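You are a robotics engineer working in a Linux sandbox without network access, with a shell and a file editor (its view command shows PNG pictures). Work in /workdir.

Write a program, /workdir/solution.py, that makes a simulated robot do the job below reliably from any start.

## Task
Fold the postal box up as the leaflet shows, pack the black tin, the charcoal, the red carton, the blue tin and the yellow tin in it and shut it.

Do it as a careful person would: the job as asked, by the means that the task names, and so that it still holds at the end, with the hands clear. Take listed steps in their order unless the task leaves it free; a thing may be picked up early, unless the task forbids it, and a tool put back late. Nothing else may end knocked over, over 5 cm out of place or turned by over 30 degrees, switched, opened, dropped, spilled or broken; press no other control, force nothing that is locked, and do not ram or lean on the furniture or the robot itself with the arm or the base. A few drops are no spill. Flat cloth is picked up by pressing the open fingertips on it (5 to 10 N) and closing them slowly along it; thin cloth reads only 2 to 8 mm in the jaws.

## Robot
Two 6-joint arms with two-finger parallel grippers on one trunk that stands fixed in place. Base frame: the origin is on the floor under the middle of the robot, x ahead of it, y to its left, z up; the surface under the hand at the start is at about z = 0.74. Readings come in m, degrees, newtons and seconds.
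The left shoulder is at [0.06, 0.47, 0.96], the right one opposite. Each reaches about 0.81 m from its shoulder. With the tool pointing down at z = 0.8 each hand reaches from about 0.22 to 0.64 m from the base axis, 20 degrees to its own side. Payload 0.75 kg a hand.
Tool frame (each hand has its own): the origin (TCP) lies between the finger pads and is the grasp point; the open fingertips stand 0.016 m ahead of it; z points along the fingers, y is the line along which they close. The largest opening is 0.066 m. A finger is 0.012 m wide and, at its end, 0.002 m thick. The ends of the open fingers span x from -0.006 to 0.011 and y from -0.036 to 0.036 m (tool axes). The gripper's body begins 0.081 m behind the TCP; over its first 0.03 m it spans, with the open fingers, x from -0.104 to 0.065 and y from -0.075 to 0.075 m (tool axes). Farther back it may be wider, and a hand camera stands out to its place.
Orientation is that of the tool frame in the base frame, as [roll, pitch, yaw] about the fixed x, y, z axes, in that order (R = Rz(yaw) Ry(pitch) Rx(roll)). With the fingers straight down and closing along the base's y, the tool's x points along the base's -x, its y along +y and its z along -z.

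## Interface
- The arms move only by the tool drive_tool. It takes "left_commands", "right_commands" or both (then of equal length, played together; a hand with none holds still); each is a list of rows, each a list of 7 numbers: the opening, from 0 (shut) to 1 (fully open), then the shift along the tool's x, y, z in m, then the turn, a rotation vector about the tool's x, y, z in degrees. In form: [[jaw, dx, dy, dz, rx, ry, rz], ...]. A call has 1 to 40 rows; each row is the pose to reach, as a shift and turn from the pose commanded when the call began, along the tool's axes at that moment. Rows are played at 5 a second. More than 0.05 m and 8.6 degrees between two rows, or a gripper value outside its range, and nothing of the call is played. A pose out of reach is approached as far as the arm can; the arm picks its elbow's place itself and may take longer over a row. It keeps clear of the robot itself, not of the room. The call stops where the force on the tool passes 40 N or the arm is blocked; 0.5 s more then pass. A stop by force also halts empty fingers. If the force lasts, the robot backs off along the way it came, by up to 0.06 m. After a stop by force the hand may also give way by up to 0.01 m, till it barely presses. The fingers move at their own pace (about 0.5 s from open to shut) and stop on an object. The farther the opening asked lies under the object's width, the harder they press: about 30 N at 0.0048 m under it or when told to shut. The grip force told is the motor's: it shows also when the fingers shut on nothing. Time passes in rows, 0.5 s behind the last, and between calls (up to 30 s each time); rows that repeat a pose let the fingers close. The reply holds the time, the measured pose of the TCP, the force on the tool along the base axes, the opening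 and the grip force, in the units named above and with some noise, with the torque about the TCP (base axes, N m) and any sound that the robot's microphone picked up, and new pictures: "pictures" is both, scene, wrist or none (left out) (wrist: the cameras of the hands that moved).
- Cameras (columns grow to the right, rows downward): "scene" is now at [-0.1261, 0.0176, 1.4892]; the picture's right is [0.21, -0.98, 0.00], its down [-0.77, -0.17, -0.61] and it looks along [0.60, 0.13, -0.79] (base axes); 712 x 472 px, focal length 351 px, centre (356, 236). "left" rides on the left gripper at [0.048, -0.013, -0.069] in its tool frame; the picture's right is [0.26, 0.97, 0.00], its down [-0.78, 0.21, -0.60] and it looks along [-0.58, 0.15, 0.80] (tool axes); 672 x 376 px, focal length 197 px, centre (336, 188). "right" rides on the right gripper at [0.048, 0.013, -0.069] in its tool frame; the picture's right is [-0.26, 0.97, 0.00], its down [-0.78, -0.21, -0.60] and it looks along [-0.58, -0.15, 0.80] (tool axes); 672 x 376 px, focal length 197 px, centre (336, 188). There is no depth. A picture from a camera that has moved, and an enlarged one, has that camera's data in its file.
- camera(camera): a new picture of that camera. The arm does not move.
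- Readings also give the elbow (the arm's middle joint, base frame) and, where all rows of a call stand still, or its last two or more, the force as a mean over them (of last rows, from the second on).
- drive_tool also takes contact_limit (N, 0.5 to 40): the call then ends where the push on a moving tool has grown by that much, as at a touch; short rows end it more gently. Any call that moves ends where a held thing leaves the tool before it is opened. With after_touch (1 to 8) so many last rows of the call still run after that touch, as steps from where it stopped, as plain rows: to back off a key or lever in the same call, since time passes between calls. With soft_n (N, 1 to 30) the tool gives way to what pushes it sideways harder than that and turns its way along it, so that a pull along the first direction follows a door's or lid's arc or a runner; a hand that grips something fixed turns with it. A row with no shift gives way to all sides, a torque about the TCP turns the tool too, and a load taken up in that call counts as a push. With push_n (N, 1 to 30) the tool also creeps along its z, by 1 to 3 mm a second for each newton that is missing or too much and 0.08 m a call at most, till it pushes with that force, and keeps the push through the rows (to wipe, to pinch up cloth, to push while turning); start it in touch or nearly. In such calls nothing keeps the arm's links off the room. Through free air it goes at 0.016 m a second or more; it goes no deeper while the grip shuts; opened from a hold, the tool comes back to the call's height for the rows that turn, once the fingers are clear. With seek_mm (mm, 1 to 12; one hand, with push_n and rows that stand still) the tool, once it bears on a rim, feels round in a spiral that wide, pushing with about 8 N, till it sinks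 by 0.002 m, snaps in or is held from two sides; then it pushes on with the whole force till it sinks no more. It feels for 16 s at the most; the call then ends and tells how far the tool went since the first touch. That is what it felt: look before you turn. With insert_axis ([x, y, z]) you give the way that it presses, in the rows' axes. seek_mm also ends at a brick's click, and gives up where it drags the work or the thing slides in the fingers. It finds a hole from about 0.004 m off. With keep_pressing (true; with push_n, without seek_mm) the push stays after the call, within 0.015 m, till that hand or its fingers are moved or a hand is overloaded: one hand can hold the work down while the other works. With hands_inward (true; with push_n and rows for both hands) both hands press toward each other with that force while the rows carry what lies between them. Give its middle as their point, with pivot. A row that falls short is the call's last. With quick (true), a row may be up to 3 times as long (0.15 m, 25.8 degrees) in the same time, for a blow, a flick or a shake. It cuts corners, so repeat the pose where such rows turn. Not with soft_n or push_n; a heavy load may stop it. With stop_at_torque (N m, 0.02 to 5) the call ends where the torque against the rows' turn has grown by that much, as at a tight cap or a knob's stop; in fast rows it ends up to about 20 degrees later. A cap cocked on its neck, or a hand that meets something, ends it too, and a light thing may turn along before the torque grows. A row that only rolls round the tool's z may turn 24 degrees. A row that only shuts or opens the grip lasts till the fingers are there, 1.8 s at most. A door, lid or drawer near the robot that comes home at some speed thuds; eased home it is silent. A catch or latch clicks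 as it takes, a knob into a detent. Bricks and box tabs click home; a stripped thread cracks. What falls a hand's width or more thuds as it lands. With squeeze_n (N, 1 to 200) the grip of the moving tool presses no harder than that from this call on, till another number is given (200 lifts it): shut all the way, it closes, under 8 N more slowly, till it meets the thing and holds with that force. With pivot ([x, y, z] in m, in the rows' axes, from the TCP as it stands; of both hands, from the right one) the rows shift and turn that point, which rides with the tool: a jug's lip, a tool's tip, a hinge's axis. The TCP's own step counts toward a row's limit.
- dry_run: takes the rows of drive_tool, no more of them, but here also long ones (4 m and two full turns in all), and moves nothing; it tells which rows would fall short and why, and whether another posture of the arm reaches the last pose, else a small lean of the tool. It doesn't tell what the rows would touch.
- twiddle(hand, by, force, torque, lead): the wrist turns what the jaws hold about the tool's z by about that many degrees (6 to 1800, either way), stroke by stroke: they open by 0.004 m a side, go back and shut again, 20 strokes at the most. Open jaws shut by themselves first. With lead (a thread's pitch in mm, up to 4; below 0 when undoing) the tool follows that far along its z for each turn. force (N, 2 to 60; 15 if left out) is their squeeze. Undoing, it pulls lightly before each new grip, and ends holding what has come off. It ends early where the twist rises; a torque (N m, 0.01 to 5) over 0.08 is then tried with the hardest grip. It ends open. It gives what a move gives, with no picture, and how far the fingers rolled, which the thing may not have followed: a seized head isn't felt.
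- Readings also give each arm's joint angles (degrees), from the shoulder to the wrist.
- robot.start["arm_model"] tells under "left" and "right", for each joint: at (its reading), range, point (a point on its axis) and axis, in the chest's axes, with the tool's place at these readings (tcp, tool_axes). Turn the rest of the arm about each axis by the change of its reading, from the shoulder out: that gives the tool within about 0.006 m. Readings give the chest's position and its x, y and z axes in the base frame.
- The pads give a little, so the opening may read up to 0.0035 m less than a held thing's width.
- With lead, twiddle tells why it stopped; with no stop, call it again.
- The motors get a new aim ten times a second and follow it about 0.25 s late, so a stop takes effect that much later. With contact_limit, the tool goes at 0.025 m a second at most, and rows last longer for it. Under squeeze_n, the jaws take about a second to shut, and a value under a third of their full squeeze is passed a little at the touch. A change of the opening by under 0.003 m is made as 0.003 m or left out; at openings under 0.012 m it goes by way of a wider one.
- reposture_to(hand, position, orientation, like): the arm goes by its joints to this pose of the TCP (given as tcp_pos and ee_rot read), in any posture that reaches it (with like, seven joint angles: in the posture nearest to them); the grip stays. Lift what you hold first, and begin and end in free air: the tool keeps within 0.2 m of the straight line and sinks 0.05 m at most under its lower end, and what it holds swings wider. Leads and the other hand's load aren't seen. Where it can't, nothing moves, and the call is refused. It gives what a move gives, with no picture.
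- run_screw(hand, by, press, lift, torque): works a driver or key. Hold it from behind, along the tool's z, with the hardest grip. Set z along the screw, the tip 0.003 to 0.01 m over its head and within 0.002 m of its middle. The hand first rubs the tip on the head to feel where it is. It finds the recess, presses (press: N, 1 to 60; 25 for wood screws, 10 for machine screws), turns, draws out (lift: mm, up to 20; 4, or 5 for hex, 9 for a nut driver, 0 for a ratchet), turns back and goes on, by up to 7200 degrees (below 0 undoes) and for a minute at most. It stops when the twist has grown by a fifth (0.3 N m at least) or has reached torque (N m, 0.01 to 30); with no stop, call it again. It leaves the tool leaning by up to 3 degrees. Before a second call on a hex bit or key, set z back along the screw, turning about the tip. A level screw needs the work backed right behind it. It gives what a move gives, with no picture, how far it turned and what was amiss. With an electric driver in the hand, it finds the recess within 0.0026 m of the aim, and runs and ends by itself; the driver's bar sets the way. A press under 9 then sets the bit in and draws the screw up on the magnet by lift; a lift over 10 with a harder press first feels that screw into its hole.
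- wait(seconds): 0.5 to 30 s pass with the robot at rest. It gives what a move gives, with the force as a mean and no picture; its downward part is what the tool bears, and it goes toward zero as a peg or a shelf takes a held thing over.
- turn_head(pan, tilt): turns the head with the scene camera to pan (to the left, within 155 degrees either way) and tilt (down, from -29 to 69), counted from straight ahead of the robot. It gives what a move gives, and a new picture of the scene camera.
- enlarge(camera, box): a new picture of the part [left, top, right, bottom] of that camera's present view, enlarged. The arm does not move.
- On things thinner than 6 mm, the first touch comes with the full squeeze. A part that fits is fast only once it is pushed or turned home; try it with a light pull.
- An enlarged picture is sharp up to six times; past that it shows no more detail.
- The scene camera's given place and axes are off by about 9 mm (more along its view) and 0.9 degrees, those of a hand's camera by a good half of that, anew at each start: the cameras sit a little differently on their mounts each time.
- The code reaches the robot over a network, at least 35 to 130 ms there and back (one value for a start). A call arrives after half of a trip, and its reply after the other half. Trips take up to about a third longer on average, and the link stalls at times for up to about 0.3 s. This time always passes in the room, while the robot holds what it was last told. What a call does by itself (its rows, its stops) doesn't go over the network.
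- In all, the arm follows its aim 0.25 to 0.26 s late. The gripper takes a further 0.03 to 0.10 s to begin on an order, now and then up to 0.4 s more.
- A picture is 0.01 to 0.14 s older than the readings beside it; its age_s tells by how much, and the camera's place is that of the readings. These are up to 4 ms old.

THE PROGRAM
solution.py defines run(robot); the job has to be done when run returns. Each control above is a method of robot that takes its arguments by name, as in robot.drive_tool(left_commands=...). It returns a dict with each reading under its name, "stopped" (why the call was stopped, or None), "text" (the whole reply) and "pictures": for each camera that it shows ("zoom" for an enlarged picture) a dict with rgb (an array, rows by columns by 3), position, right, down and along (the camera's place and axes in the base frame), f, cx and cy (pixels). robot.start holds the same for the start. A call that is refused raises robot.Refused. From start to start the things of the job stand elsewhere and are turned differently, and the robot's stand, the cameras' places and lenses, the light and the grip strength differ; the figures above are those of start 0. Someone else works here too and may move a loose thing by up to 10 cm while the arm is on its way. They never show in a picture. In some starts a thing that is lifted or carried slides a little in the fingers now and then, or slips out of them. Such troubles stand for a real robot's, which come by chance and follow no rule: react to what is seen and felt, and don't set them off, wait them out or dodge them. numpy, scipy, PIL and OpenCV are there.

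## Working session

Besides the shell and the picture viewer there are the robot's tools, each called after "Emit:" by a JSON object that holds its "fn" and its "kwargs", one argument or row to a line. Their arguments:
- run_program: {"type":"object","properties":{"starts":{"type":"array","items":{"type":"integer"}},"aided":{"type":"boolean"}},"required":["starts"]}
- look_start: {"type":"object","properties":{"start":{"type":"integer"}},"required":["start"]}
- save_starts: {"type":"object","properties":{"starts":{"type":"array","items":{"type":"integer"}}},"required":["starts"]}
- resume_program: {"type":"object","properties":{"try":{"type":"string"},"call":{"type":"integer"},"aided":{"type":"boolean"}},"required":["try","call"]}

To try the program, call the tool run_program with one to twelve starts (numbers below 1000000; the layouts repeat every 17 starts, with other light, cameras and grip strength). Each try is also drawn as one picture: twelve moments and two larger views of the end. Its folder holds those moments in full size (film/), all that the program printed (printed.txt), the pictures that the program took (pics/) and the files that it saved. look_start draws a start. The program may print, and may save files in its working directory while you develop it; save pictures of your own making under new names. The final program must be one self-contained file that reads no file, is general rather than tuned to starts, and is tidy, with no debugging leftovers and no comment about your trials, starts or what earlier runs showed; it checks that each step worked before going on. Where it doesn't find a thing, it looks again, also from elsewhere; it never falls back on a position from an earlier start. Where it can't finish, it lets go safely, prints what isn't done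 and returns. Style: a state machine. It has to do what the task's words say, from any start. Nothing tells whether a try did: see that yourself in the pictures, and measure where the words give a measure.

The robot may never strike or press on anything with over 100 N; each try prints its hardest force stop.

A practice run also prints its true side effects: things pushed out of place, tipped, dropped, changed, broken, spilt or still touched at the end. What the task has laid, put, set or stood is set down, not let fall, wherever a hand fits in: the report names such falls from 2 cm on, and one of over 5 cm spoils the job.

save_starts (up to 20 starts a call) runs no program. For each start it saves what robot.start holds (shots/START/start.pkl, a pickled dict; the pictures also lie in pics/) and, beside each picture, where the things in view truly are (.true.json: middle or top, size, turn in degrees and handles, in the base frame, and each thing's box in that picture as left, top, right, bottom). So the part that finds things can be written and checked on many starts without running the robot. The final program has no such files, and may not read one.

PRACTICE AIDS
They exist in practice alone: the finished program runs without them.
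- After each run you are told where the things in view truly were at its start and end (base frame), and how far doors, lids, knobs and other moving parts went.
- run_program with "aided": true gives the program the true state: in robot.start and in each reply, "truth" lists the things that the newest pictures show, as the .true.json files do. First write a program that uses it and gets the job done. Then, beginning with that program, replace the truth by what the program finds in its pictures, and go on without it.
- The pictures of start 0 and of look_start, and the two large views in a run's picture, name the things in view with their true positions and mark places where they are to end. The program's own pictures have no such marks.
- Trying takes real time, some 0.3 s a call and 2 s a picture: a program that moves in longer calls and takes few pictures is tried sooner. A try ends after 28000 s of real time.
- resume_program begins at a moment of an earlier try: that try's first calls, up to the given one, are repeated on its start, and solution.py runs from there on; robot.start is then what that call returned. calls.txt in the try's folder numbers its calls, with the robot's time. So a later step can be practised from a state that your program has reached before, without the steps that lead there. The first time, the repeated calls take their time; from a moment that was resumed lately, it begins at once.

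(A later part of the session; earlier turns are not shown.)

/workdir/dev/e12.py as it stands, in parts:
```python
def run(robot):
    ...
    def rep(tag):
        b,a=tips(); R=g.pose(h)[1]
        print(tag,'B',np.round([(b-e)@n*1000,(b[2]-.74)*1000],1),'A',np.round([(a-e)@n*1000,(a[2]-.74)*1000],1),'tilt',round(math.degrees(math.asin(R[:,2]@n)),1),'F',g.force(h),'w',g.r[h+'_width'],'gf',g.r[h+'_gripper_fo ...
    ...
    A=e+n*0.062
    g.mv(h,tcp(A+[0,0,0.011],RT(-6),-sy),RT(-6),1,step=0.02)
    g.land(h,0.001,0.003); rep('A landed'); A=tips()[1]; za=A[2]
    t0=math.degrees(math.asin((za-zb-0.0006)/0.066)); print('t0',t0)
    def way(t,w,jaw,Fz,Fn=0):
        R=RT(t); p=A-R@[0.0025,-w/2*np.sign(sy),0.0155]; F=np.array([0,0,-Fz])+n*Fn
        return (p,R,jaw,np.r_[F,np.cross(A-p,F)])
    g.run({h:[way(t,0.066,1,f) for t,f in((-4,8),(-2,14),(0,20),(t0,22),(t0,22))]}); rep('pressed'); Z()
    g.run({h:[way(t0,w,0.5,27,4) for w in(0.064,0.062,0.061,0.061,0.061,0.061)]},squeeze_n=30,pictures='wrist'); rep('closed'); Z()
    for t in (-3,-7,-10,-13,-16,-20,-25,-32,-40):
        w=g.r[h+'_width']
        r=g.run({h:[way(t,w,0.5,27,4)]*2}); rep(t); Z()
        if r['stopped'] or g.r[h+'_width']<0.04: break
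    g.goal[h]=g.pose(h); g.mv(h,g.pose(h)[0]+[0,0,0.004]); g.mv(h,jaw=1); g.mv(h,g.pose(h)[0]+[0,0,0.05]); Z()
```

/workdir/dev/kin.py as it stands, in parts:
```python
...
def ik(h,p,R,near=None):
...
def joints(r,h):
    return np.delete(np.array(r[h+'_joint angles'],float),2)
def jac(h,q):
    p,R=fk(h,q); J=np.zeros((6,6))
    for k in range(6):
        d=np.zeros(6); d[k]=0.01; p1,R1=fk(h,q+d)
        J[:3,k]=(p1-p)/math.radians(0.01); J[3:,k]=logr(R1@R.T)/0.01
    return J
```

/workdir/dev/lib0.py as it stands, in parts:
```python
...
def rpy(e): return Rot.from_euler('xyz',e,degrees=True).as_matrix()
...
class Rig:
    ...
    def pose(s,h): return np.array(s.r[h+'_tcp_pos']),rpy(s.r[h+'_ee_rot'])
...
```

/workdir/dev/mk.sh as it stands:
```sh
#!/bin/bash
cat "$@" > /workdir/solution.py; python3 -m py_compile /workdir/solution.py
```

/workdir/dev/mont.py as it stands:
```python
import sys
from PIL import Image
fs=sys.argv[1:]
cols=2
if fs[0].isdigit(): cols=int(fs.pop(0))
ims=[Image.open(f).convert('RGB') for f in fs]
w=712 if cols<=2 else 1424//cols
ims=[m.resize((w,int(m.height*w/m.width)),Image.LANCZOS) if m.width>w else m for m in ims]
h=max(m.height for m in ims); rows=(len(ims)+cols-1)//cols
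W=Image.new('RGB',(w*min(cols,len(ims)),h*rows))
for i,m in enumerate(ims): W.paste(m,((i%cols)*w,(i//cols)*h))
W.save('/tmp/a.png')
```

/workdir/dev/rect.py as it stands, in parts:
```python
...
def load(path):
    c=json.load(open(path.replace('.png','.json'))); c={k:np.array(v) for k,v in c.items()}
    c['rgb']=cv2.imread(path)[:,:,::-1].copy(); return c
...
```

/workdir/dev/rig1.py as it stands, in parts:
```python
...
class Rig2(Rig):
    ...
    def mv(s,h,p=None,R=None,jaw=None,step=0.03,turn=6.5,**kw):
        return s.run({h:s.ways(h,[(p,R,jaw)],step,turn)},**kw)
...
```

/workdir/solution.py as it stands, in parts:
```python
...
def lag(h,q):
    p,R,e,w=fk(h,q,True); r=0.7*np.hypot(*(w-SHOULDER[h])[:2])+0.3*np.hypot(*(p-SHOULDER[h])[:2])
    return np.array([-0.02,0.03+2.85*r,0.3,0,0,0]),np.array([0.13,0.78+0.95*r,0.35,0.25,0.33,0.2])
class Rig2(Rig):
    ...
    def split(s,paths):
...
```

View /tmp/a.png

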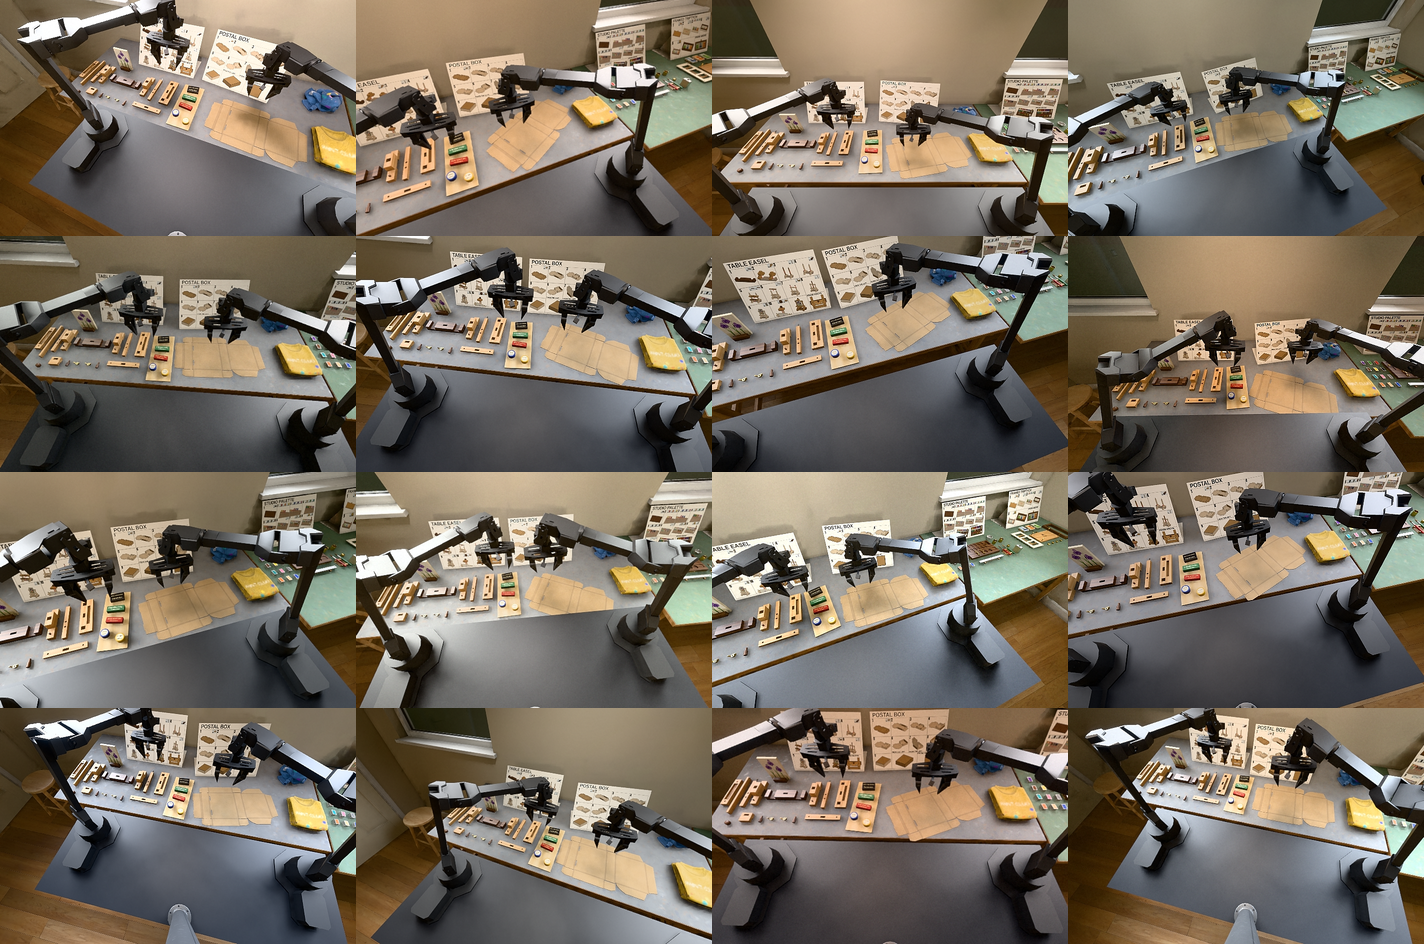

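```bash
cd /workdir; python3 - <<'EOF'
import pickle,numpy as np
exec(open('dev/lib0.py').read()); exec(open('dev/kin.py').read())
for run,sl in (('021_start2',slice(-10,-3)),('023_start2',slice(-9,-1))):
    L=pickle.load(open(f'runs/{run}/log.pkl','rb'))
    for cmd,r in L[sl]:
        p=np.array(r['right_tcp_pos']);R=rpy(r['right_ee_rot']);F=np.array(r['right_contact_force']);M=np.array(r['right_wrist_torque'])
        q=joints(r,'right'); tau=jac('right',q).T@np.r_[F,M]; qc=ik('right',*cmd['right'],q)
        print(r['clock'],round(np.degrees(np.arcsin(R[0,2])),1),F,M,'tau',np.round(tau,2),'dq',np.round(q-qc,2),r['right_gripper_force'])
EOF
```

```text
18.1 -6.2 [-4.  -3.7  8.7] [-0.27 -0.03 -0.04] tau [ 0.38 -2.61  0.49  0.05  1.38  0.07] dq [ 0.1  -0.22  0.45 -0.03  0.24 -0.24] 0.0
19.8 2.0 [ 8.9 11.   9.3] [-0.11 -0.26  0.08] tau [-0.14 -7.04 -7.9  -0.43 -2.92 -0.09] dq [-0.26 -0.09 -0.61 -0.37 -0.48 -0.5 ] 0.3
21.6 1.6 [-7.3 -6.6 25.2] [ 0.18 -0.77 -0.05] tau [ 0.77 -9.74 -2.08 -0.11  1.27  0.06] dq [ 0.26 -2.37 -0.1  -0.41 -0.34  0.28] 16.3
22.8 -0.8 [-6.  -8.  24.6] [ 0.13 -0.86  0.12] tau [ 0.11 -9.47 -1.83 -0.52  1.44 -0.12] dq [ 0.17 -2.23 -0.49 -0.54  0.2   0.16] 15.8
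24.4 -3.8 [-7.2 -7.4 24.4] [ 0.11 -0.92 -0.02] tau [ 0.54 -9.39 -1.71 -0.2   1.6   0.02] dq [ 0.11 -2.21 -0.43 -0.26  0.09 -0.05] 16.3
25.5 -6.5 [-6.2 -6.2 23.2] [ 0.13 -0.94 -0.04] tau [ 0.48 -9.23 -2.09 -0.13  1.38  0.03] dq [ 0.23 -2.23 -0.24 -0.31 -0.15  0.32] 15.3
27.2 -10.2 [ 0.8 -0.7 17.8] [ 0.17 -0.53  0.05] tau [-0.42 -8.38 -4.13 -0.07 -0.04 -0.08] dq [-0.32 -1.85 -0.4  -0.2  -0.37 -0.37] 1.4
49.7 0.2 [ 2.  -0.8 11.6] [-0.26 -0.06  0.  ] tau [-0.83 -4.67 -2.47 -0.42  0.02 -0.  ] dq [-0.25  0.13  0.02 -0.45  0.05 -0.1 ] 33.0
50.9 -10.0 [-7.2 -5.4  3.5] [ 0.13 -0.36  0.07] tau [ 0.88 -0.1   2.58 -0.03  1.52 -0.09] dq [ 0.34  0.17  0.48 -0.4  -0.19  0.24] 33.6
52.0 -19.5 [-7.9 -6.   3.4] [ 0.12 -0.44  0.08] tau [ 0.92  0.03  2.79 -0.22  1.68 -0.12] dq [ 0.35 -0.19  1.01 -0.42 -0.77 -0.02] 33.2
53.1 -29.5 [-8.  -5.7  3.8] [ 0.09 -0.41  0.11] tau [ 1.02 -0.14  2.53 -0.28  1.74 -0.14] dq [ 0.31 -0.15  0.95 -0.42 -0.79 -0.19] 33.3
54.2 -39.7 [-10.1  -6.1   4.1] [ 0.14 -0.4   0.09] tau [ 1.51  0.05  2.84 -0.19  2.03 -0.16] dq [ 0.26 -0.06  0.82 -0.34 -0.59 -0.27] 32.4
55.3 -47.5 [-10.8  -7.    5.1] [ 0.14 -0.44  0.06] tau [ 1.41 -0.2   2.74 -0.28  2.2  -0.14] dq [ 0.27 -0.28  1.31 -0.36 -0.94 -0.8 ] 32.8
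56.8 -23.9 [ 8.5  8.3 -5.3] [-0.09  0.18  0.  ] tau [-0.36  0.18 -3.33  0.34 -2.37  0.04] dq [-0.16  2.75 -0.44  0.04  0.48  0.26] 33.1
58.2 -23.7 [ 8.6  6.7 -5.2] [-0.15  0.17  0.06] tau [-0.78  0.34 -2.97  0.   -2.17  0.  ] dq [-0.06  2.65 -0.14 -0.56  0.08  0.26] 0.1
```

```bash
cd /workdir; python3 - <<'EOF'
s=open('dev/e12.py').read()
i=s.index("    g.run({h:[way(t0,w,0.5")
s=s[:i]+'''    g.run({h:[way(t0,w,0.5,24,2) for w in(0.064,0.062,0.061,0.061,0.061,0.061)]},squeeze_n=19); rep('closed')
    for t in (-3,-5,-7,-9,-11,-13,-15,-17,-19,-21,-23,-25,-27,-29):
        w=g.r[h+'_width']
        r=g.run({h:[way(t,w,0.5,24,2)]*14}); rep(t); Z()
        if r['stopped'] or g.r[h+'_width']<0.04: break
    g.goal[h]=g.pose(h); g.mv(h,g.pose(h)[0]+[0,0,0.004]); g.mv(h,jaw=1); g.mv(h,g.pose(h)[0]+[0,0,0.05]); Z()
'''
open('dev/e16.py','w').write(s)
EOF
dev/mk.sh dev/lib0.py dev/kin.py dev/rig1.py dev/e16.py
```

```text
(no output)
```

Emit:
{"fn": "run_program", "kwargs": {
  "starts": [2],
  "aided": true
}}

```text
start 2: the program ran to its end; ended at 39 s after 31 calls; force stops 0; side effects: none; picture: runs/027_start2/film.png
truly, at the start (base frame, m): postal box middle [0.443, -0.089, 0.741], turned -180.0 degrees; black tin middle [0.576, 0.196, 0.758], turned -84.0 degrees; postal box inside top [0.443, -0.091, 0.743], turned -180.0 degrees; charcoal middle [0.501, 0.197, 0.758], turned -91.0 degrees; red carton middle [0.436, 0.198, 0.757], turned -98.0 degrees; blue tin middle [0.371, 0.235, 0.758], turned -91.0 degrees; yellow tin middle [0.34, 0.165, 0.758], turned -91.0 degrees; picture ledge middle [0.505, 0.322, 0.748], turned 0.0 degrees; order board middle [0.456, 0.198, 0.744], turned -91.0 degrees; top rail middle [0.35, 0.4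, 0.746], turned -90.0 degrees; easel upright middle [0.506, 0.413, 0.749], turned -90.0 degrees; easel foot middle [0.5, 0.47, 0.766], turned -90.0 degrees; postal box right side middle [0.323, -0.09, 0.741], turned to 0.0 degrees (shut 90.0, open 0.0); postal box right front ear middle [0.322, 0.017, 0.741], turned to -0.0 degrees (shut 90.0, open 0.0); postal box inner wall middle [0.442, 0.071, 0.741], turned to 0.0 degrees (shut 90.0, open 0.0); postal box right back ear middle [0.324, -0.195, 0.741], turned to 0.0 degrees (shut 90.0, open 0.0)
truly, at the end (base frame, m): postal box middle [0.435, -0.093, 0.741], turned -179.0 degrees; black tin middle [0.576, 0.196, 0.758], turned -84.0 degrees; postal box inside top [0.436, -0.094, 0.743], turned -179.0 degrees; charcoal middle [0.501, 0.197, 0.758], turned -91.0 degrees; red carton middle [0.436, 0.198, 0.757], turned -98.0 degrees; blue tin middle [0.371, 0.235, 0.758], turned -91.0 degrees; yellow tin middle [0.34, 0.165, 0.758], turned -91.0 degrees; postal box right side middle [0.315, -0.094, 0.742], turned to 0.2 degrees (shut 90.0, open 0.0); postal box right back ear middle [0.316, -0.199, 0.742], turned to 0.3 degrees (shut 90.0, open 0.0); postal box back wall middle [0.437, -0.198, 0.742], turned to 0.0 degrees (shut 90.0, open 0.0); postal box right front ear middle [0.314, 0.013, 0.742], turned to 0.0 degrees (shut 90.0, open 0.0); postal box front wall middle [0.434, 0.013, 0.742], turned to 0.2 degrees (shut 90.0, open 0.0); postal box right lid wing middle [0.328, -0.303, 0.742], turned to 0.1 degrees (shut 90.0, open 0.0); postal box wall top middle [0.434, 0.041, 0.742], turned to -0.0 degrees (shut 90.0, open 0.0); postal box lid middle [0.438, -0.299, 0.742], turned to -0.0 degrees (shut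 90.0, open 0.0); postal box inner wall middle [0.433, 0.067, 0.742], turned to -0.0 degrees (shut 90.0, open 0.0)
truly, parts that move: postal box right side turns from 90 (shut) to 0 (open) degrees: 0 at the start, -0.1 to 12.6 on the way, 0.2 at the end; postal box right front ear turns from 90 (shut) to 0 (open) degrees: -0 at the start, -0 to -0 on the way, 0 at the end; postal box inner wall turns from 90 (shut) to 0 (open) degrees: 0 at the start, 0 to 0 on the way, -0 at the end; postal box right back ear turns from 90 (shut) to 0 (open) degrees: 0 at the start, 0 to 0.3 on the way, 0.3 at the end; postal box right lid wing turns from 90 (shut) to 0 (open) degrees: 0 at the start, 0 to 0.1 on the way, 0.1 at the end; postal box lid turns from 90 (shut) to 0 (open) degrees: 0 at the start, -0.1 to 0 on the way, -0 at the end; postal box lid flap turns from 90 (shut) to 0 (open) degrees: 0 at the start, 0 to 0 on the way, 0 at the end; postal box back wall turns from 90 (shut) to 0 (open) degrees: -0 at the start, -0 to 0.2 on the way, 0 at the end
   truth: box [0.443, -0.089, 0.741] yaw -180.0 tilt 0
[ 0.0349  0.     -0.9994] [ 1.  0. -0.]
B landed B [-4.3 -0.3] A [60.6 11.6] tilt 10.3 F [-1.3 -1.9 13.8] w 0.066 gf 0.1
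A landed B [-3.4  9.9] A [61.7  2.8] tilt -6.2 F [-4.  -3.7  8.7] w 0.0655 gf 0.0
t0 2.1708469141541116
pressed B [-5.9  0.8] A [60.1  2.8] tilt 1.8 F [ 9.2 10.6  9.7] w 0.066 gf 0.3
   truth: box [0.443, -0.09, 0.741] yaw -180.0 tilt 0
closed B [-3.8  0.5] A [58.3  2.3] tilt 1.7 F [-7.5 -3.9 26.2] w 0.0621 gf 19.7
-3 B [-2.5  6.2] A [58.9  2.3] tilt -3.7 F [-8.3 -6.2 26.3] w 0.0616 gf 18.4
   truth: box [0.442, -0.09, 0.741] yaw -179.0 tilt 0, right side=7.8
-5 B [-2.3  7.8] A [59.   2.1] tilt -5.3 F [-8.3 -5.5 26.7] w 0.0616 gf 18.1
   truth: box [0.442, -0.09, 0.741] yaw -179.0 tilt 0, right side=10.0
-7 B [-1.4 10. ] A [59.2  2.3] tilt -7.3 F [-7.4 -5.7 26.9] w 0.0611 gf 16.8
   truth: box [0.442, -0.09, 0.741] yaw -179.0 tilt 0, right side=12.6
-9 B [17.7  7.6] A [50.1  2.3] tilt -9.3 F [-2.7 -4.2 21.1] w 0.0328 gf 0.0
   truth: box [0.433, -0.093, 0.741] yaw -179.0 tilt 0
   truth: box [0.435, -0.093, 0.741] yaw -179.0 tilt 0
```

```bash
cd /workdir; python3 - <<'EOF'
import pickle,numpy as np
exec(open('dev/lib0.py').read()); exec(open('dev/kin.py').read())
for run,sl in (('027_start2',slice(-9,-3)),):
    L=pickle.load(open(f'runs/{run}/log.pkl','rb'))
    for cmd,r in L[sl]:
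        p=np.array(r['right_tcp_pos']);R=rpy(r['right_ee_rot']);F=np.array(r['right_contact_force']);M=np.array(r['right_wrist_torque'])
        A=R@[0.0025,r['right_width']/2*np.sign(R[0,1]),0.0155]
        print(r['clock'],round(np.degrees(np.arcsin(R[0,2])),1),F,M,'about A',M-np.cross(A,F),r['right_gripper_force'])
EOF
ls runs/027_start2/pics/*.png; python3 dev/mont.py $(ls runs/027_start2/pics/*zoom.png | sed -n 4,6p) $(ls runs/027_start2/film/*.png | sed -n 10p)
```

```text
19.8 1.8 [ 9.2 10.6  9.7] [-0.11 -0.27  0.07] about A [-0.2387  0.1877 -0.3081] 0.3
21.7 1.7 [-7.5 -3.9 26.2] [ 0.15 -0.83 -0.09] about A [ 0.2787 -0.1145  0.0534] 19.7
25.1 -3.7 [-8.3 -6.2 26.3] [ 0.14 -0.9  -0.01] about A [ 0.319  -0.263   0.1967] 18.4
28.6 -5.3 [-8.3 -5.5 26.7] [ 0.12 -0.96 -0.06] about A [ 0.2933 -0.3312  0.1234] 18.1
32.1 -7.3 [-7.4 -5.7 26.9] [ 0.1  -1.   -0.04] about A [ 0.2819 -0.3803  0.1413] 16.8
35.6 -9.3 [-2.7 -4.2 21.1] [ 0.14 -0.52  0.09] about A [ 0.2702 -0.2797  0.1545] 0.0
runs/027_start2/pics/000_left.png
runs/027_start2/pics/000_right.png
runs/027_start2/pics/000_scene.png
runs/027_start2/pics/001_scene.png
runs/027_start2/pics/004_zoom.png
runs/027_start2/pics/021_zoom.png
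runs/027_start2/pics/025_zoom.png
runs/027_start2/pics/027_zoom.png
runs/027_start2/pics/030_zoom.png
runs/027_start2/pics/032_zoom.png
runs/027_start2/pics/037_zoom.png
```

View /tmp/a.png

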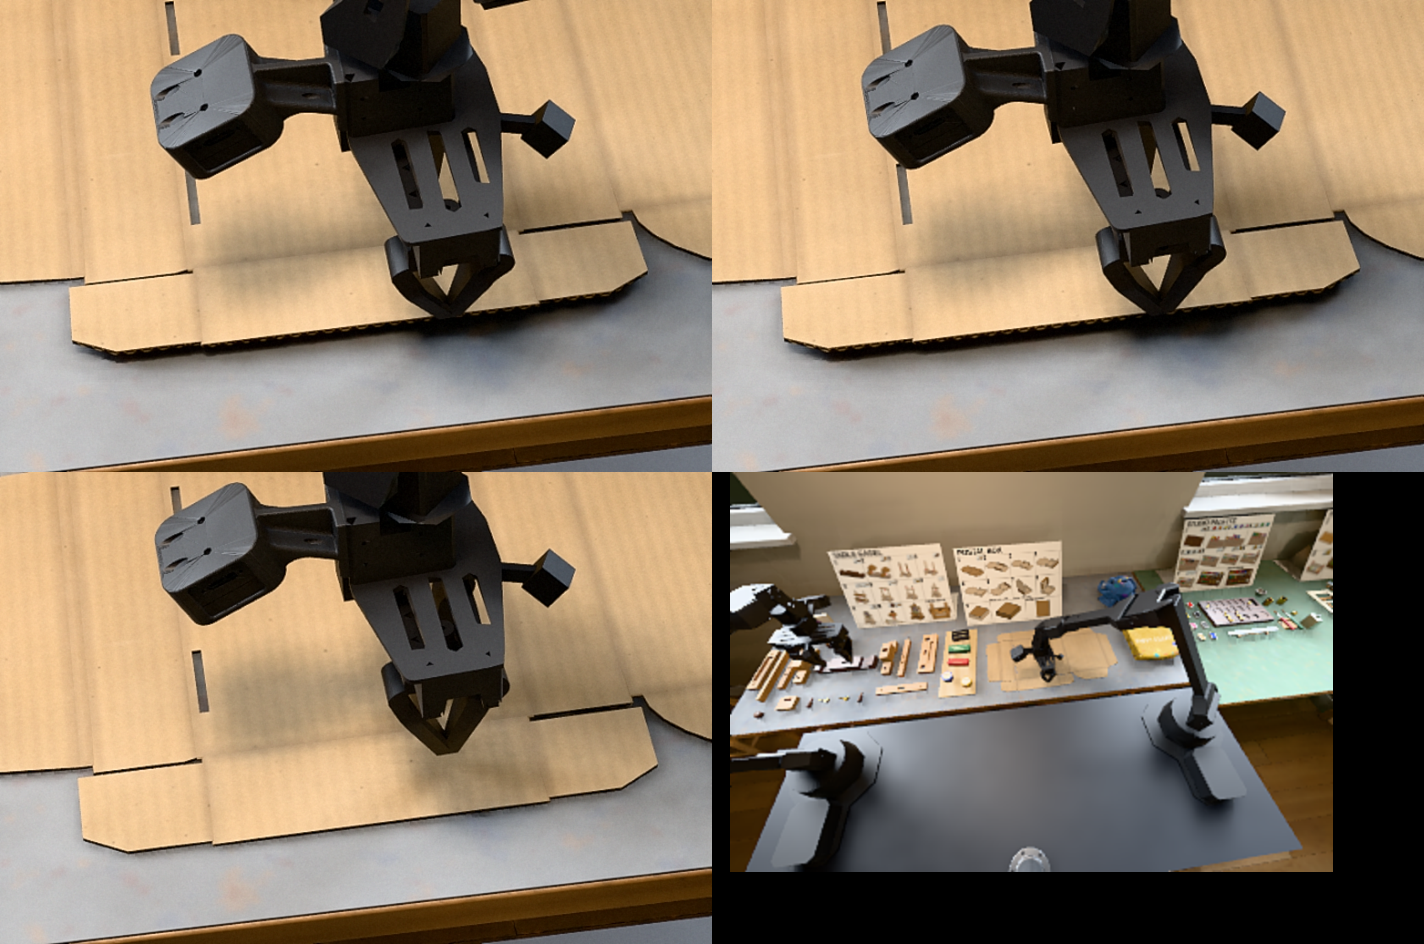

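```bash
cd /workdir
mkdir -p src; cat > src/a_geom.py <<'EOF'
import math
import re
from collections import namedtuple

import cv2
import numpy as np
from scipy.optimize import least_squares
from scipy.spatial.transform import Rotation

# ---------------------------------------------------------------- geometry

X, Y, Z = np.eye(3)


def sin(a):
    return np.sin(np.radians(a))


def cos(a):
    return np.cos(np.radians(a))


def unit(v):
    v = np.asarray(v, float)
    return v / np.linalg.norm(v)


def turn(axis, angle):
    """Rotation matrix about a unit axis; all angles are in degrees."""
    x, y, z = axis
    k = np.array([[0, -z, y], [z, 0, -x], [-y, x, 0]], float)
    a = math.radians(angle)
    return np.eye(3) + math.sin(a) * k + (1 - math.cos(a)) * k @ k


def from_rotvec(v):
    return Rotation.from_rotvec(np.asarray(v, float), degrees=True).as_matrix()


def to_rotvec(R):
    return Rotation.from_matrix(R).as_rotvec(degrees=True)


def wrap(a):
    return (a + 180) % 360 - 180


def steps(a, b, size):
    """Values from a (left out) to b that lie at most size apart."""
    return np.linspace(a, b, max(1, math.ceil(abs(b - a) / size)) + 1)[1:]


# -------------------------------------------------------------- kinematics

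SHOULDER = {'left': np.array([0.06, 0.47, 0.96]), 'right': np.array([0.06, -0.47, 0.96])}
MIRROR = {'left': -1, 'right': 1}
UPPER_ARM, FOREARM, HAND = np.array([0.0595, 0, 0.3]), 0.3, 0.1998
JOINT_RANGE = np.array([[-172, 172], [-100, 68], [4, 174], [-172, 172], [-102, 123], [-170, 170]], float)
JOINT_STIFFNESS = np.array([150, 260, 220, 30, 128, 15.0])
REACH = 0.592
OPEN = 0.066
TIP = np.array([0.0025, 0, 0.0155])


def forward(hand, q):
    m = MIRROR[hand]
    R = turn(Z, m * q[0]) @ turn(Y, q[1])
    elbow = SHOULDER[hand] + R @ UPPER_ARM
    R = R @ turn(Y, q[2])
    wrist = elbow + R[:, 2] * FOREARM
    R = R @ turn(Z, m * q[3]) @ turn(Y, q[4]) @ turn(Z, m * q[5])
    return wrist + R[:, 2] * HAND, R


def stretch(hand, p, R):
    """Distance from the shoulder to the wrist for a tool pose."""
    return np.linalg.norm(p - R[:, 2] * HAND - SHOULDER[hand])


def inverse(hand, p, R, near=None):
    m = MIRROR[hand]
    w = p - R[:, 2] * HAND - SHOULDER[hand]
    upper = np.linalg.norm(UPPER_ARM)
    bend = math.degrees(math.atan2(UPPER_ARM[0], UPPER_ARM[2]))
    el = math.acos(np.clip((w @ w - upper ** 2 - FOREARM ** 2) / (2 * upper * FOREARM), -1, 1))
    lean = math.atan2(math.hypot(w[0], w[1]), w[2]) - math.atan2(FOREARM * math.sin(el), upper + FOREARM * math.cos(el))
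    q1, q2, q3 = math.degrees(math.atan2(w[1], w[0])), math.degrees(lean) - bend, math.degrees(el) + bend
    M = (turn(Z, q1) @ turn(Y, q2 + q3)).T @ R
    q4, q5, q6 = np.degrees([math.atan2(M[1, 2], M[0, 2]), math.acos(np.clip(M[2, 2], -1, 1)),
                             math.atan2(M[2, 1], -M[2, 0])])
    q = np.array([m * q1, q2, q3, m * q4, q5, m * q6])
    if near is None:
        return q
    flipped = np.array([*q[:3], wrap(q[3] + 180), -q5, wrap(q[5] + 180)])
    return min(q, flipped, key=lambda c: np.abs(c - near).sum())


def jacobian(hand, q):
    p, R = forward(hand, q)
    J = np.zeros((6, 6))
    for k in range(6):
        p1, R1 = forward(hand, q + 0.01 * np.eye(6)[k])
        J[:3, k] = (p1 - p) / math.radians(0.01)
        D = R1 @ R.T
        J[3:, k] = np.array([D[2, 1], D[0, 2], D[1, 0]]) / math.radians(0.01)
    return J


def joint_lag(hand, q):
    """Sag of the joints and half the width of their friction band, in degrees."""
    p, R = forward(hand, q)
    r = np.hypot(*(p - 0.7 * HAND * R[:, 2] - SHOULDER[hand])[:2])
    return (np.array([-0.02, 0.03 + 2.85 * r, 0.3, 0, 0, 0]),
            np.array([0.13, 0.78 + 0.95 * r, 0.35, 0.25, 0.33, 0.2]))


EOF
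cat > src/b_arm.py <<'EOF'
# -------------------------------------------------------------------- arms

class Setback(Exception):
    """A step went wrong; the hands have to get clear and the step be tried again."""


# A waypoint: tool position and axes, opening to ask for, and the wrench the tool is to exert.
Way = namedtuple('Way', 'p R opening wrench')
NO_WRENCH = np.zeros(6)


def tool_axes(across, lean=0.0, pitch=0.0):
    """Fingers down and closing along `across`; the tips lean that way and pitch to its left."""
    y = unit(across)
    R = np.column_stack([np.cross(y, -Z), y, -Z])
    return turn(np.cross(y, Z), lean) @ turn(y, pitch) @ R


def tip_way(point, R, opening, finger=0, force=None, ask=None):
    """Waypoint with the tip of one finger (-1 or 1 along the tool's y; 0: between them) at a point."""
    offset = R @ (TIP + Y * finger * opening / 2)
    wrench = NO_WRENCH if force is None else np.r_[force, np.cross(offset, force)]
    return Way(np.asarray(point, float) - offset, R, opening if ask is None else ask, wrench)


def shifted(way, d):
    return way._replace(p=way.p + d)


class Arm:
    """One arm. Its soft joints trail their aim, so each aim is led by the expected lag.

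    Waypoints are given for a tool whose y axis may point either way along the
    closing line; `flip` tells which of the two the wrist really takes.
    """

    def __init__(self, rig, hand):
        self.rig, self.hand = rig, hand
        self.flip = np.eye(3)
        self.aim = self.read()
        self.load = np.zeros(6)
        self.way = Way(*self.aim, self.opening, NO_WRENCH)

    def reading(self, name):
        return self.rig.readings[self.hand + '_' + name]

    def read(self):
        return (np.array(self.reading('tcp_pos')),
                Rotation.from_euler('xyz', self.reading('ee_rot'), degrees=True).as_matrix())

    @property
    def opening(self):
        return self.reading('width')

    @property
    def joints(self):
        return inverse(self.hand, *self.read(), np.delete(self.reading('joint angles'), 2))

    @property
    def here(self):
        """The measured pose as a waypoint."""
        p, R = self.read()
        return Way(p + R @ TIP - R @ self.flip @ TIP, R @ self.flip, self.way.opening, NO_WRENCH)

    def tip(self, finger=0):
        p, R = self.here[:2]
        return p + R @ (TIP + Y * finger * self.opening / 2)

    def real(self, way, flip=None):
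        R = way.R @ (self.flip if flip is None else flip)
        return way.p + way.R @ TIP - R @ TIP, R

    def strain(self, ways, flip):
        """How near the waypoints come to the ends of the joints and the reach; over 0 is too near."""
        worst, q = -1e3, None
        for way in ways:
            p, R = self.real(way, flip)
            last, q = q, inverse(self.hand, p, R, q)
            jump = 0 if last is None else np.abs(q - last)[[3, 5]].max()
            worst = max(worst, (JOINT_RANGE[:, 0] - q).max(), (q - JOINT_RANGE[:, 1]).max(), jump - 200,
                        (stretch(self.hand, p, R) - REACH) * 3000)
        return worst

    def best_flip(self, ways, camera=None):
        """The way round of the wrist for these waypoints; camera is the side for the hand's camera."""
        def cost(flip):
            side = 0 if camera is None else -25 * np.sign((ways[0].R @ flip)[:, 0] @ camera)
            roll = max(abs(inverse(self.hand, *self.real(w, flip))[5]) for w in ways)
            return 1000 * (self.strain(ways, flip) > 0) + 4 * side + roll
        return min(np.eye(3), turn(Z, 180), key=cost)

    def jump(self, way, then=(), camera=None):
        """Go by the joints to a waypoint in free air, in a posture that suits the waypoints after it."""
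        flip = self.best_flip([way, *then], camera)
        if self.strain([way, *then], flip) > 0:
            raise Setback(f'out of the {self.hand} arm\'s reach')
        p, R = self.real(way, flip)
        q = inverse(self.hand, p, R)
        self.rig.call('reposture_to', hand=self.hand, position=p.tolist(), like=np.insert(q, 2, 0).tolist(),
                      orientation=Rotation.from_matrix(R).as_euler('xyz', degrees=True).tolist())
        self.flip, self.aim, self.load = flip, (p, R), np.zeros(6)
        self.way = way._replace(opening=self.way.opening, wrench=NO_WRENCH)

    def path(self, ways, step=0.03, twist=6.5):
        """The waypoints with more put between them, one for each row."""
        out, a = [], self.way
        for b in ways:
            v = to_rotvec(a.R.T @ b.R)
            n = max(1, math.ceil(max(np.linalg.norm(b.p - a.p) / step, np.linalg.norm(v) / twist)))
            for k in range(1, n + 1):
                t = k / n
                out.append(Way(a.p + t * (b.p - a.p), a.R @ from_rotvec(t * v),
                               a.opening + t * (b.opening - a.opening), a.wrench + t * (b.wrench - a.wrench)))
            a = b
        return out

    def lead(self, path):
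        """The aims that make the arm follow a path."""
        q = self.joints
        aim = inverse(self.hand, *self.aim, q) - self.load
        aims = []
        for way in path:
            goal = inverse(self.hand, *self.real(way), q)
            sag, play = joint_lag(self.hand, goal)
            moving = np.clip(np.abs(goal - q) / 0.12, 0, 1)
            resting = np.clip(aim, goal - sag - play, goal - sag + play)
            aim = moving * (goal - sag + play * np.sign(goal - q)) + (1 - moving) * resting
            q = np.where(moving >= 1, goal, q)
            self.load = np.degrees(jacobian(self.hand, goal).T @ way.wrench / JOINT_STIFFNESS) \
                if way.wrench.any() else np.zeros(6)
            aims.append((*forward(self.hand, aim + self.load), way.opening))
        self.way = path[-1]
        return aims

    def move(self, *ways, step=0.03, twist=6.5, **options):
        return self.rig.follow({self: self.path(ways, step, twist)}, **options)

    def shift(self, d, **options):
        return self.move(shifted(self.way, d), **options)

    def grip(self, opening, rows=3, **options):
        return self.move(*[self.way._replace(opening=opening)] * rows, **options)

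    def land(self, finger=0, depth=0.03):
        """Lower the hand till a fingertip bears on something; returns where that tip is."""
        for _ in range(math.ceil(depth / 0.005)):
            before = self.tip(finger)[2]
            self.shift(-0.005 * Z, step=0.0025)
            if self.here.p[2] - self.way.p[2] > 0.003 and before - self.tip(finger)[2] < 0.0025:
                self.way = self.here
                return self.tip(finger)
        raise Setback('felt nothing under the finger')

    def press(self, force, finger=0):
        """Bear on the work with the fingertip where it stands."""
        way = tip_way(self.tip(finger), self.here.R, self.opening, finger, force, self.way.opening)
        self.move(way._replace(wrench=way.wrench / 2), way)


class Rig:
    """The robot with its two arms and its latest readings."""

    def __init__(self, robot):
        self.robot, self.readings = robot, robot.start
        self.left, self.right = Arm(self, 'left'), Arm(self, 'right')
        self.sounds = []

    def call(self, name, **arguments):
        try:
            reply = getattr(self.robot, name)(**arguments)
        except self.robot.Refused as refusal:
            raise Setback(f'{name} was refused: {refusal}')
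        if 'left_tcp_pos' in reply:
            self.readings = reply
        self.note(name, reply)
        return reply

    def note(self, name, reply):
        pass

    def follow(self, paths, **options):
        """Play the arms' paths together."""
        n = max(len(path) for path in paths.values())
        aims = {arm: [arm.aim] + arm.lead(path + path[-1:] * (n - len(path))) for arm, path in paths.items()}
        rows = {arm: [] for arm in paths}
        for k in range(n):
            moves = {arm: (a[k + 1][0] - a[k][0], to_rotvec(a[k][1].T @ a[k + 1][1])) for arm, a in aims.items()}
            parts = max(1, *(math.ceil(max(np.linalg.norm(d) / 0.049, np.linalg.norm(v) / 8.4))
                             for d, v in moves.values()))
            for arm, (d, v) in moves.items():
                p, R = aims[arm][k][:2]
                rows[arm] += [(p + d * i / parts, R @ from_rotvec(v * i / parts), aims[arm][k + 1][2])
                              for i in range(1, parts + 1)]
        for start in range(0, len(next(iter(rows.values()))), 40):
            commands = {}
            for arm, all_rows in rows.items():
                p0, R0 = arm.aim
                part = all_rows[start:start + 40]
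                commands[arm.hand + '_commands'] = [
                    [float(np.clip(w / OPEN, 0, 1)), *(R0.T @ (p - p0)).tolist(), *to_rotvec(R0.T @ R).tolist()]
                    for p, R, w in part]
                arm.aim = part[-1][:2]
            reply = self.call('drive_tool', **commands, **options)
            if reply['stopped'] or 'out of reach' in reply['text']:
                raise Setback(reply['stopped'] or 'a hand fell short of its path')
        return reply


EOF
cat > dev/dbg.py <<'EOF'
import pickle
np.set_printoptions(precision=4, suppress=True, linewidth=200)
LOG=[]
def _note(self,name,reply):
    for l in reply['text'].split('\n'):
        if l and not l.startswith(('clock','left_','right_','chest','head pan','left joints allow','right joints allow','stops so far')): print('   TEXT',l[:200])
Rig.note=_note
class Box:
    def __init__(s,c,yaw): s.R=turn(Z,yaw); s.c=np.array([c[0],c[1],0.74]); s.x,s.y=s.R[:,0],s.R[:,1]; s.yaw=yaw
    def __call__(s,x,y,z=0.0): return s.c+s.R@[x,y,z]
def zoom(rig,P,half=0.2):
    c=rig.sc; d=np.array(P)-c['position']; z=d@c['along']
    u,v=c['cx']+c['f']*(d@c['right'])/z,c['cy']+c['f']*(d@c['down'])/z; w=c['f']*half/z
    return rig.robot.enlarge(camera='scene',box=[int(u-w),int(v-w*0.663),int(u+w),int(v+w*0.663)])
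ANG={}
def truth(rig,tag='',P=None,half=0.22):
    if not hasattr(rig,'sc'): rig.sc=rig.robot.turn_head(pan=-12,tilt=55)['pictures']['scene']
    if P is None: P=rig.box(0,0.03,0.03) if hasattr(rig,'box') else [0.42,-0.2,0.76]
    T=zoom(rig,P,half)['truth']; T=T['things'] if isinstance(T,dict) else T; out=[]
    for t in T:
        if t['name']=='postal box': rig.box=Box(t['centre'],t['yaw']); out.append(f"box {t['centre']} {t['yaw']} tilt {t['tilt']}")
        elif t['name'].startswith('postal box ') and 'now' in t:
            n=t['name'][11:].replace('right ','R').replace('left ','L').replace('front ear','FE').replace('back ear','BE').replace(' wall','')
            if abs(t['now']-ANG.get(n,0))>0.7: out.append(f"{n}={t['now']}"); ANG[n]=t['now']
    rig.T={t['name']:t for t in T}
    print(tag,f"t={rig.readings['clock']}",', '.join(out)); return rig.box
def show(arm,tag=''):
    h=arm.here; print('  ',tag,arm.hand[0],'err',np.round((h.p-arm.way.p)*1000,1),np.round(to_rotvec(h.R@arm.way.R.T),1),'F',arm.reading('contact_force'),'w',arm.opening,arm.reading('gripper_force'))
EOF
cat > dev/s1.py <<'EOF'
def lift_ear(rig,box,s):
    arm=rig.right; n=-box.y; end=box(s*0.119,0.1324)
    R=lambda lean: tool_axes(n,lean)
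    A=end+n*0.061
    ways=[tip_way(A+Z*0.06,R(-7),OPEN,1),tip_way(A,R(-45),OPEN,1),tip_way(A,R(10),OPEN,1)]
    arm.jump(ways[0],ways[1:]); 
    arm.move(tip_way(A+n*0.03+Z*0.03,R(9),OPEN,1),tip_way(end+n*0.03+Z*0.012,R(9),OPEN,-1))
    zb=arm.land(-1)[2]-0.003
    arm.move(tip_way(end+n*0.03+Z*0.015,R(9),OPEN,-1),tip_way(A+Z*0.018,R(-6),OPEN,1),tip_way(A+Z*0.011,R(-6),OPEN,1))
    A=arm.land(1); level=math.degrees(math.asin((A[2]-zb-0.0006)/OPEN)); print('zb',zb,'A',A,'level',level)
    pin=lambda lean,w,ask,f=22: tip_way(A,R(lean),w,1,-f*Z,ask)
    arm.move(pin(-4,OPEN,OPEN,8),pin(-2,OPEN,OPEN,14),pin(0,OPEN,OPEN,20),pin(level,OPEN,OPEN),pin(level,OPEN,OPEN))
    print('B',arm.tip(-1)-zb*Z)
    arm.move(*[pin(level,w,0.03) for w in (0.064,0.062,0.061,0.061,0.061,0.061)],squeeze_n=14); show(arm,'closed')
    a=arm.opening-0.0544
    def raised(e):
        u,v=a+0.0544*cos(e),0.0544*sin(e); return pin(level-math.degrees(math.atan2(v,u)),math.hypot(u,v),0.03,18)
    arm.move(*[raised(e) for e in steps(0,54,4)],*[raised(54)]*15); show(arm,'up'); truth(rig,'ear up')
    arm.move(*[raised(e) for e in steps(54,34,5)])
    arm.move(raised(34)._replace(opening=OPEN,wrench=NO_WRENCH),squeeze_n=200)
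    arm.shift(Z*0.06)
    return zb
def wrench_side(rig,box,s,z0):
    arm=rig.right; n=-s*box.x; box.c[2]=z0
    hinge=box(s*0.0965,0.104,0.0015); P=box(s*0.1195,0.104,0.006); R=tool_axes(n)
    def at(a,ask=0.02):
        Q=turn(np.cross(Z,n),a); return tip_way(hinge+Q@(P-hinge),Q@R,0.043,0,None,ask)
    arm.jump(shifted(at(0,OPEN),Z*0.07),[at(0),at(54)])
    arm.move(at(0,OPEN),step=0.02); arm.grip(0.02,6); show(arm,'ear gripped')
    arm.move(*[at(a) for a in steps(0,54,4)],*[at(54)]*20); show(arm,'wrench'); truth(rig,'wrench')
    arm.move(*[at(a) for a in steps(54,30,6)]); arm.grip(0.058); arm.shift(-arm.way.R[:,2]*0.06)
def fold_side(rig,box,s,z0):
    arm=rig.right; n=-s*box.x; box.c[2]=z0; root=box(s*0.0965,0.0,0.003); R=tool_axes(n,-1)
    def at(a,ask=0.0):
        Q=turn(np.cross(Z,n),a-90); return tip_way(root-Z*0.0015+Q@(Z*0.007),Q@tool_axes(n),0.0,0,None,ask)
    top=tip_way(root+n*0.008+Z*0.07,R,OPEN,1)
    arm.jump(top,[at(90),at(140)]); arm.move(top,shifted(top,-Z*0.062),step=0.02)
    A=arm.land(1); arm.press(-14*Z,1)
    arm.move(*[tip_way(A-n*0.006*(1-w/OPEN),tool_axes(n,-2-6*(1-w/OPEN)),w,1,-14*Z) for w in steps(OPEN,0.008,0.005)]); show(arm,'closed'); truth(rig,'closed')
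    root=arm.tip(0)*[1,1,0]+Z*A[2]
    arm.move(at(90,0.012),at(90,0.012)); arm.grip(0,5); show(arm,'pinched'); truth(rig,'pinched')
    a0=90
    for a in (105,120,132,141):
        arm.move(*[at(b) for b in steps(a0,a,2.5)]); a0=a; show(arm,a); truth(rig,a)
    rig.call('wait',seconds=6); show(arm); truth(rig,'held')
    arm.move(*[at(b) for b in steps(141,84,6)]); arm.grip(0.02); arm.shift(Z*0.07); truth(rig,'released')
def run(robot):
    rig=Rig(robot)
    rig.left.jump(tip_way([0.3,0.4,0.95],tool_axes(Y),OPEN)); rig.right.jump(tip_way([0.3,-0.3,0.9],tool_axes(Y),OPEN))
    for s in (1,-1):
        box=truth(rig)
        z0=lift_ear(rig,box,s)
        wrench_side(rig,truth(rig),s,z0)
        fold_side(rig,truth(rig),s,z0)
EOF
dev/mk.sh src/a_geom.py src/b_arm.py dev/dbg.py dev/s1.py; python3 - <<'EOF'
exec(open('/workdir/solution.py').read())
print(tool_axes(X,10)); print(tool_axes(X,0,10)); print(tool_axes(Y))
EOF
```

```text
[[ 0.      0.9848  0.1736]
 [ 1.      0.      0.    ]
 [ 0.      0.1736 -0.9848]]
[[ 0.      1.      0.    ]
 [ 0.9848  0.      0.1736]
 [ 0.1736  0.     -0.9848]]
[[-1.  0.  0.]
 [ 0.  1.  0.]
 [ 0.  0. -1.]]
```

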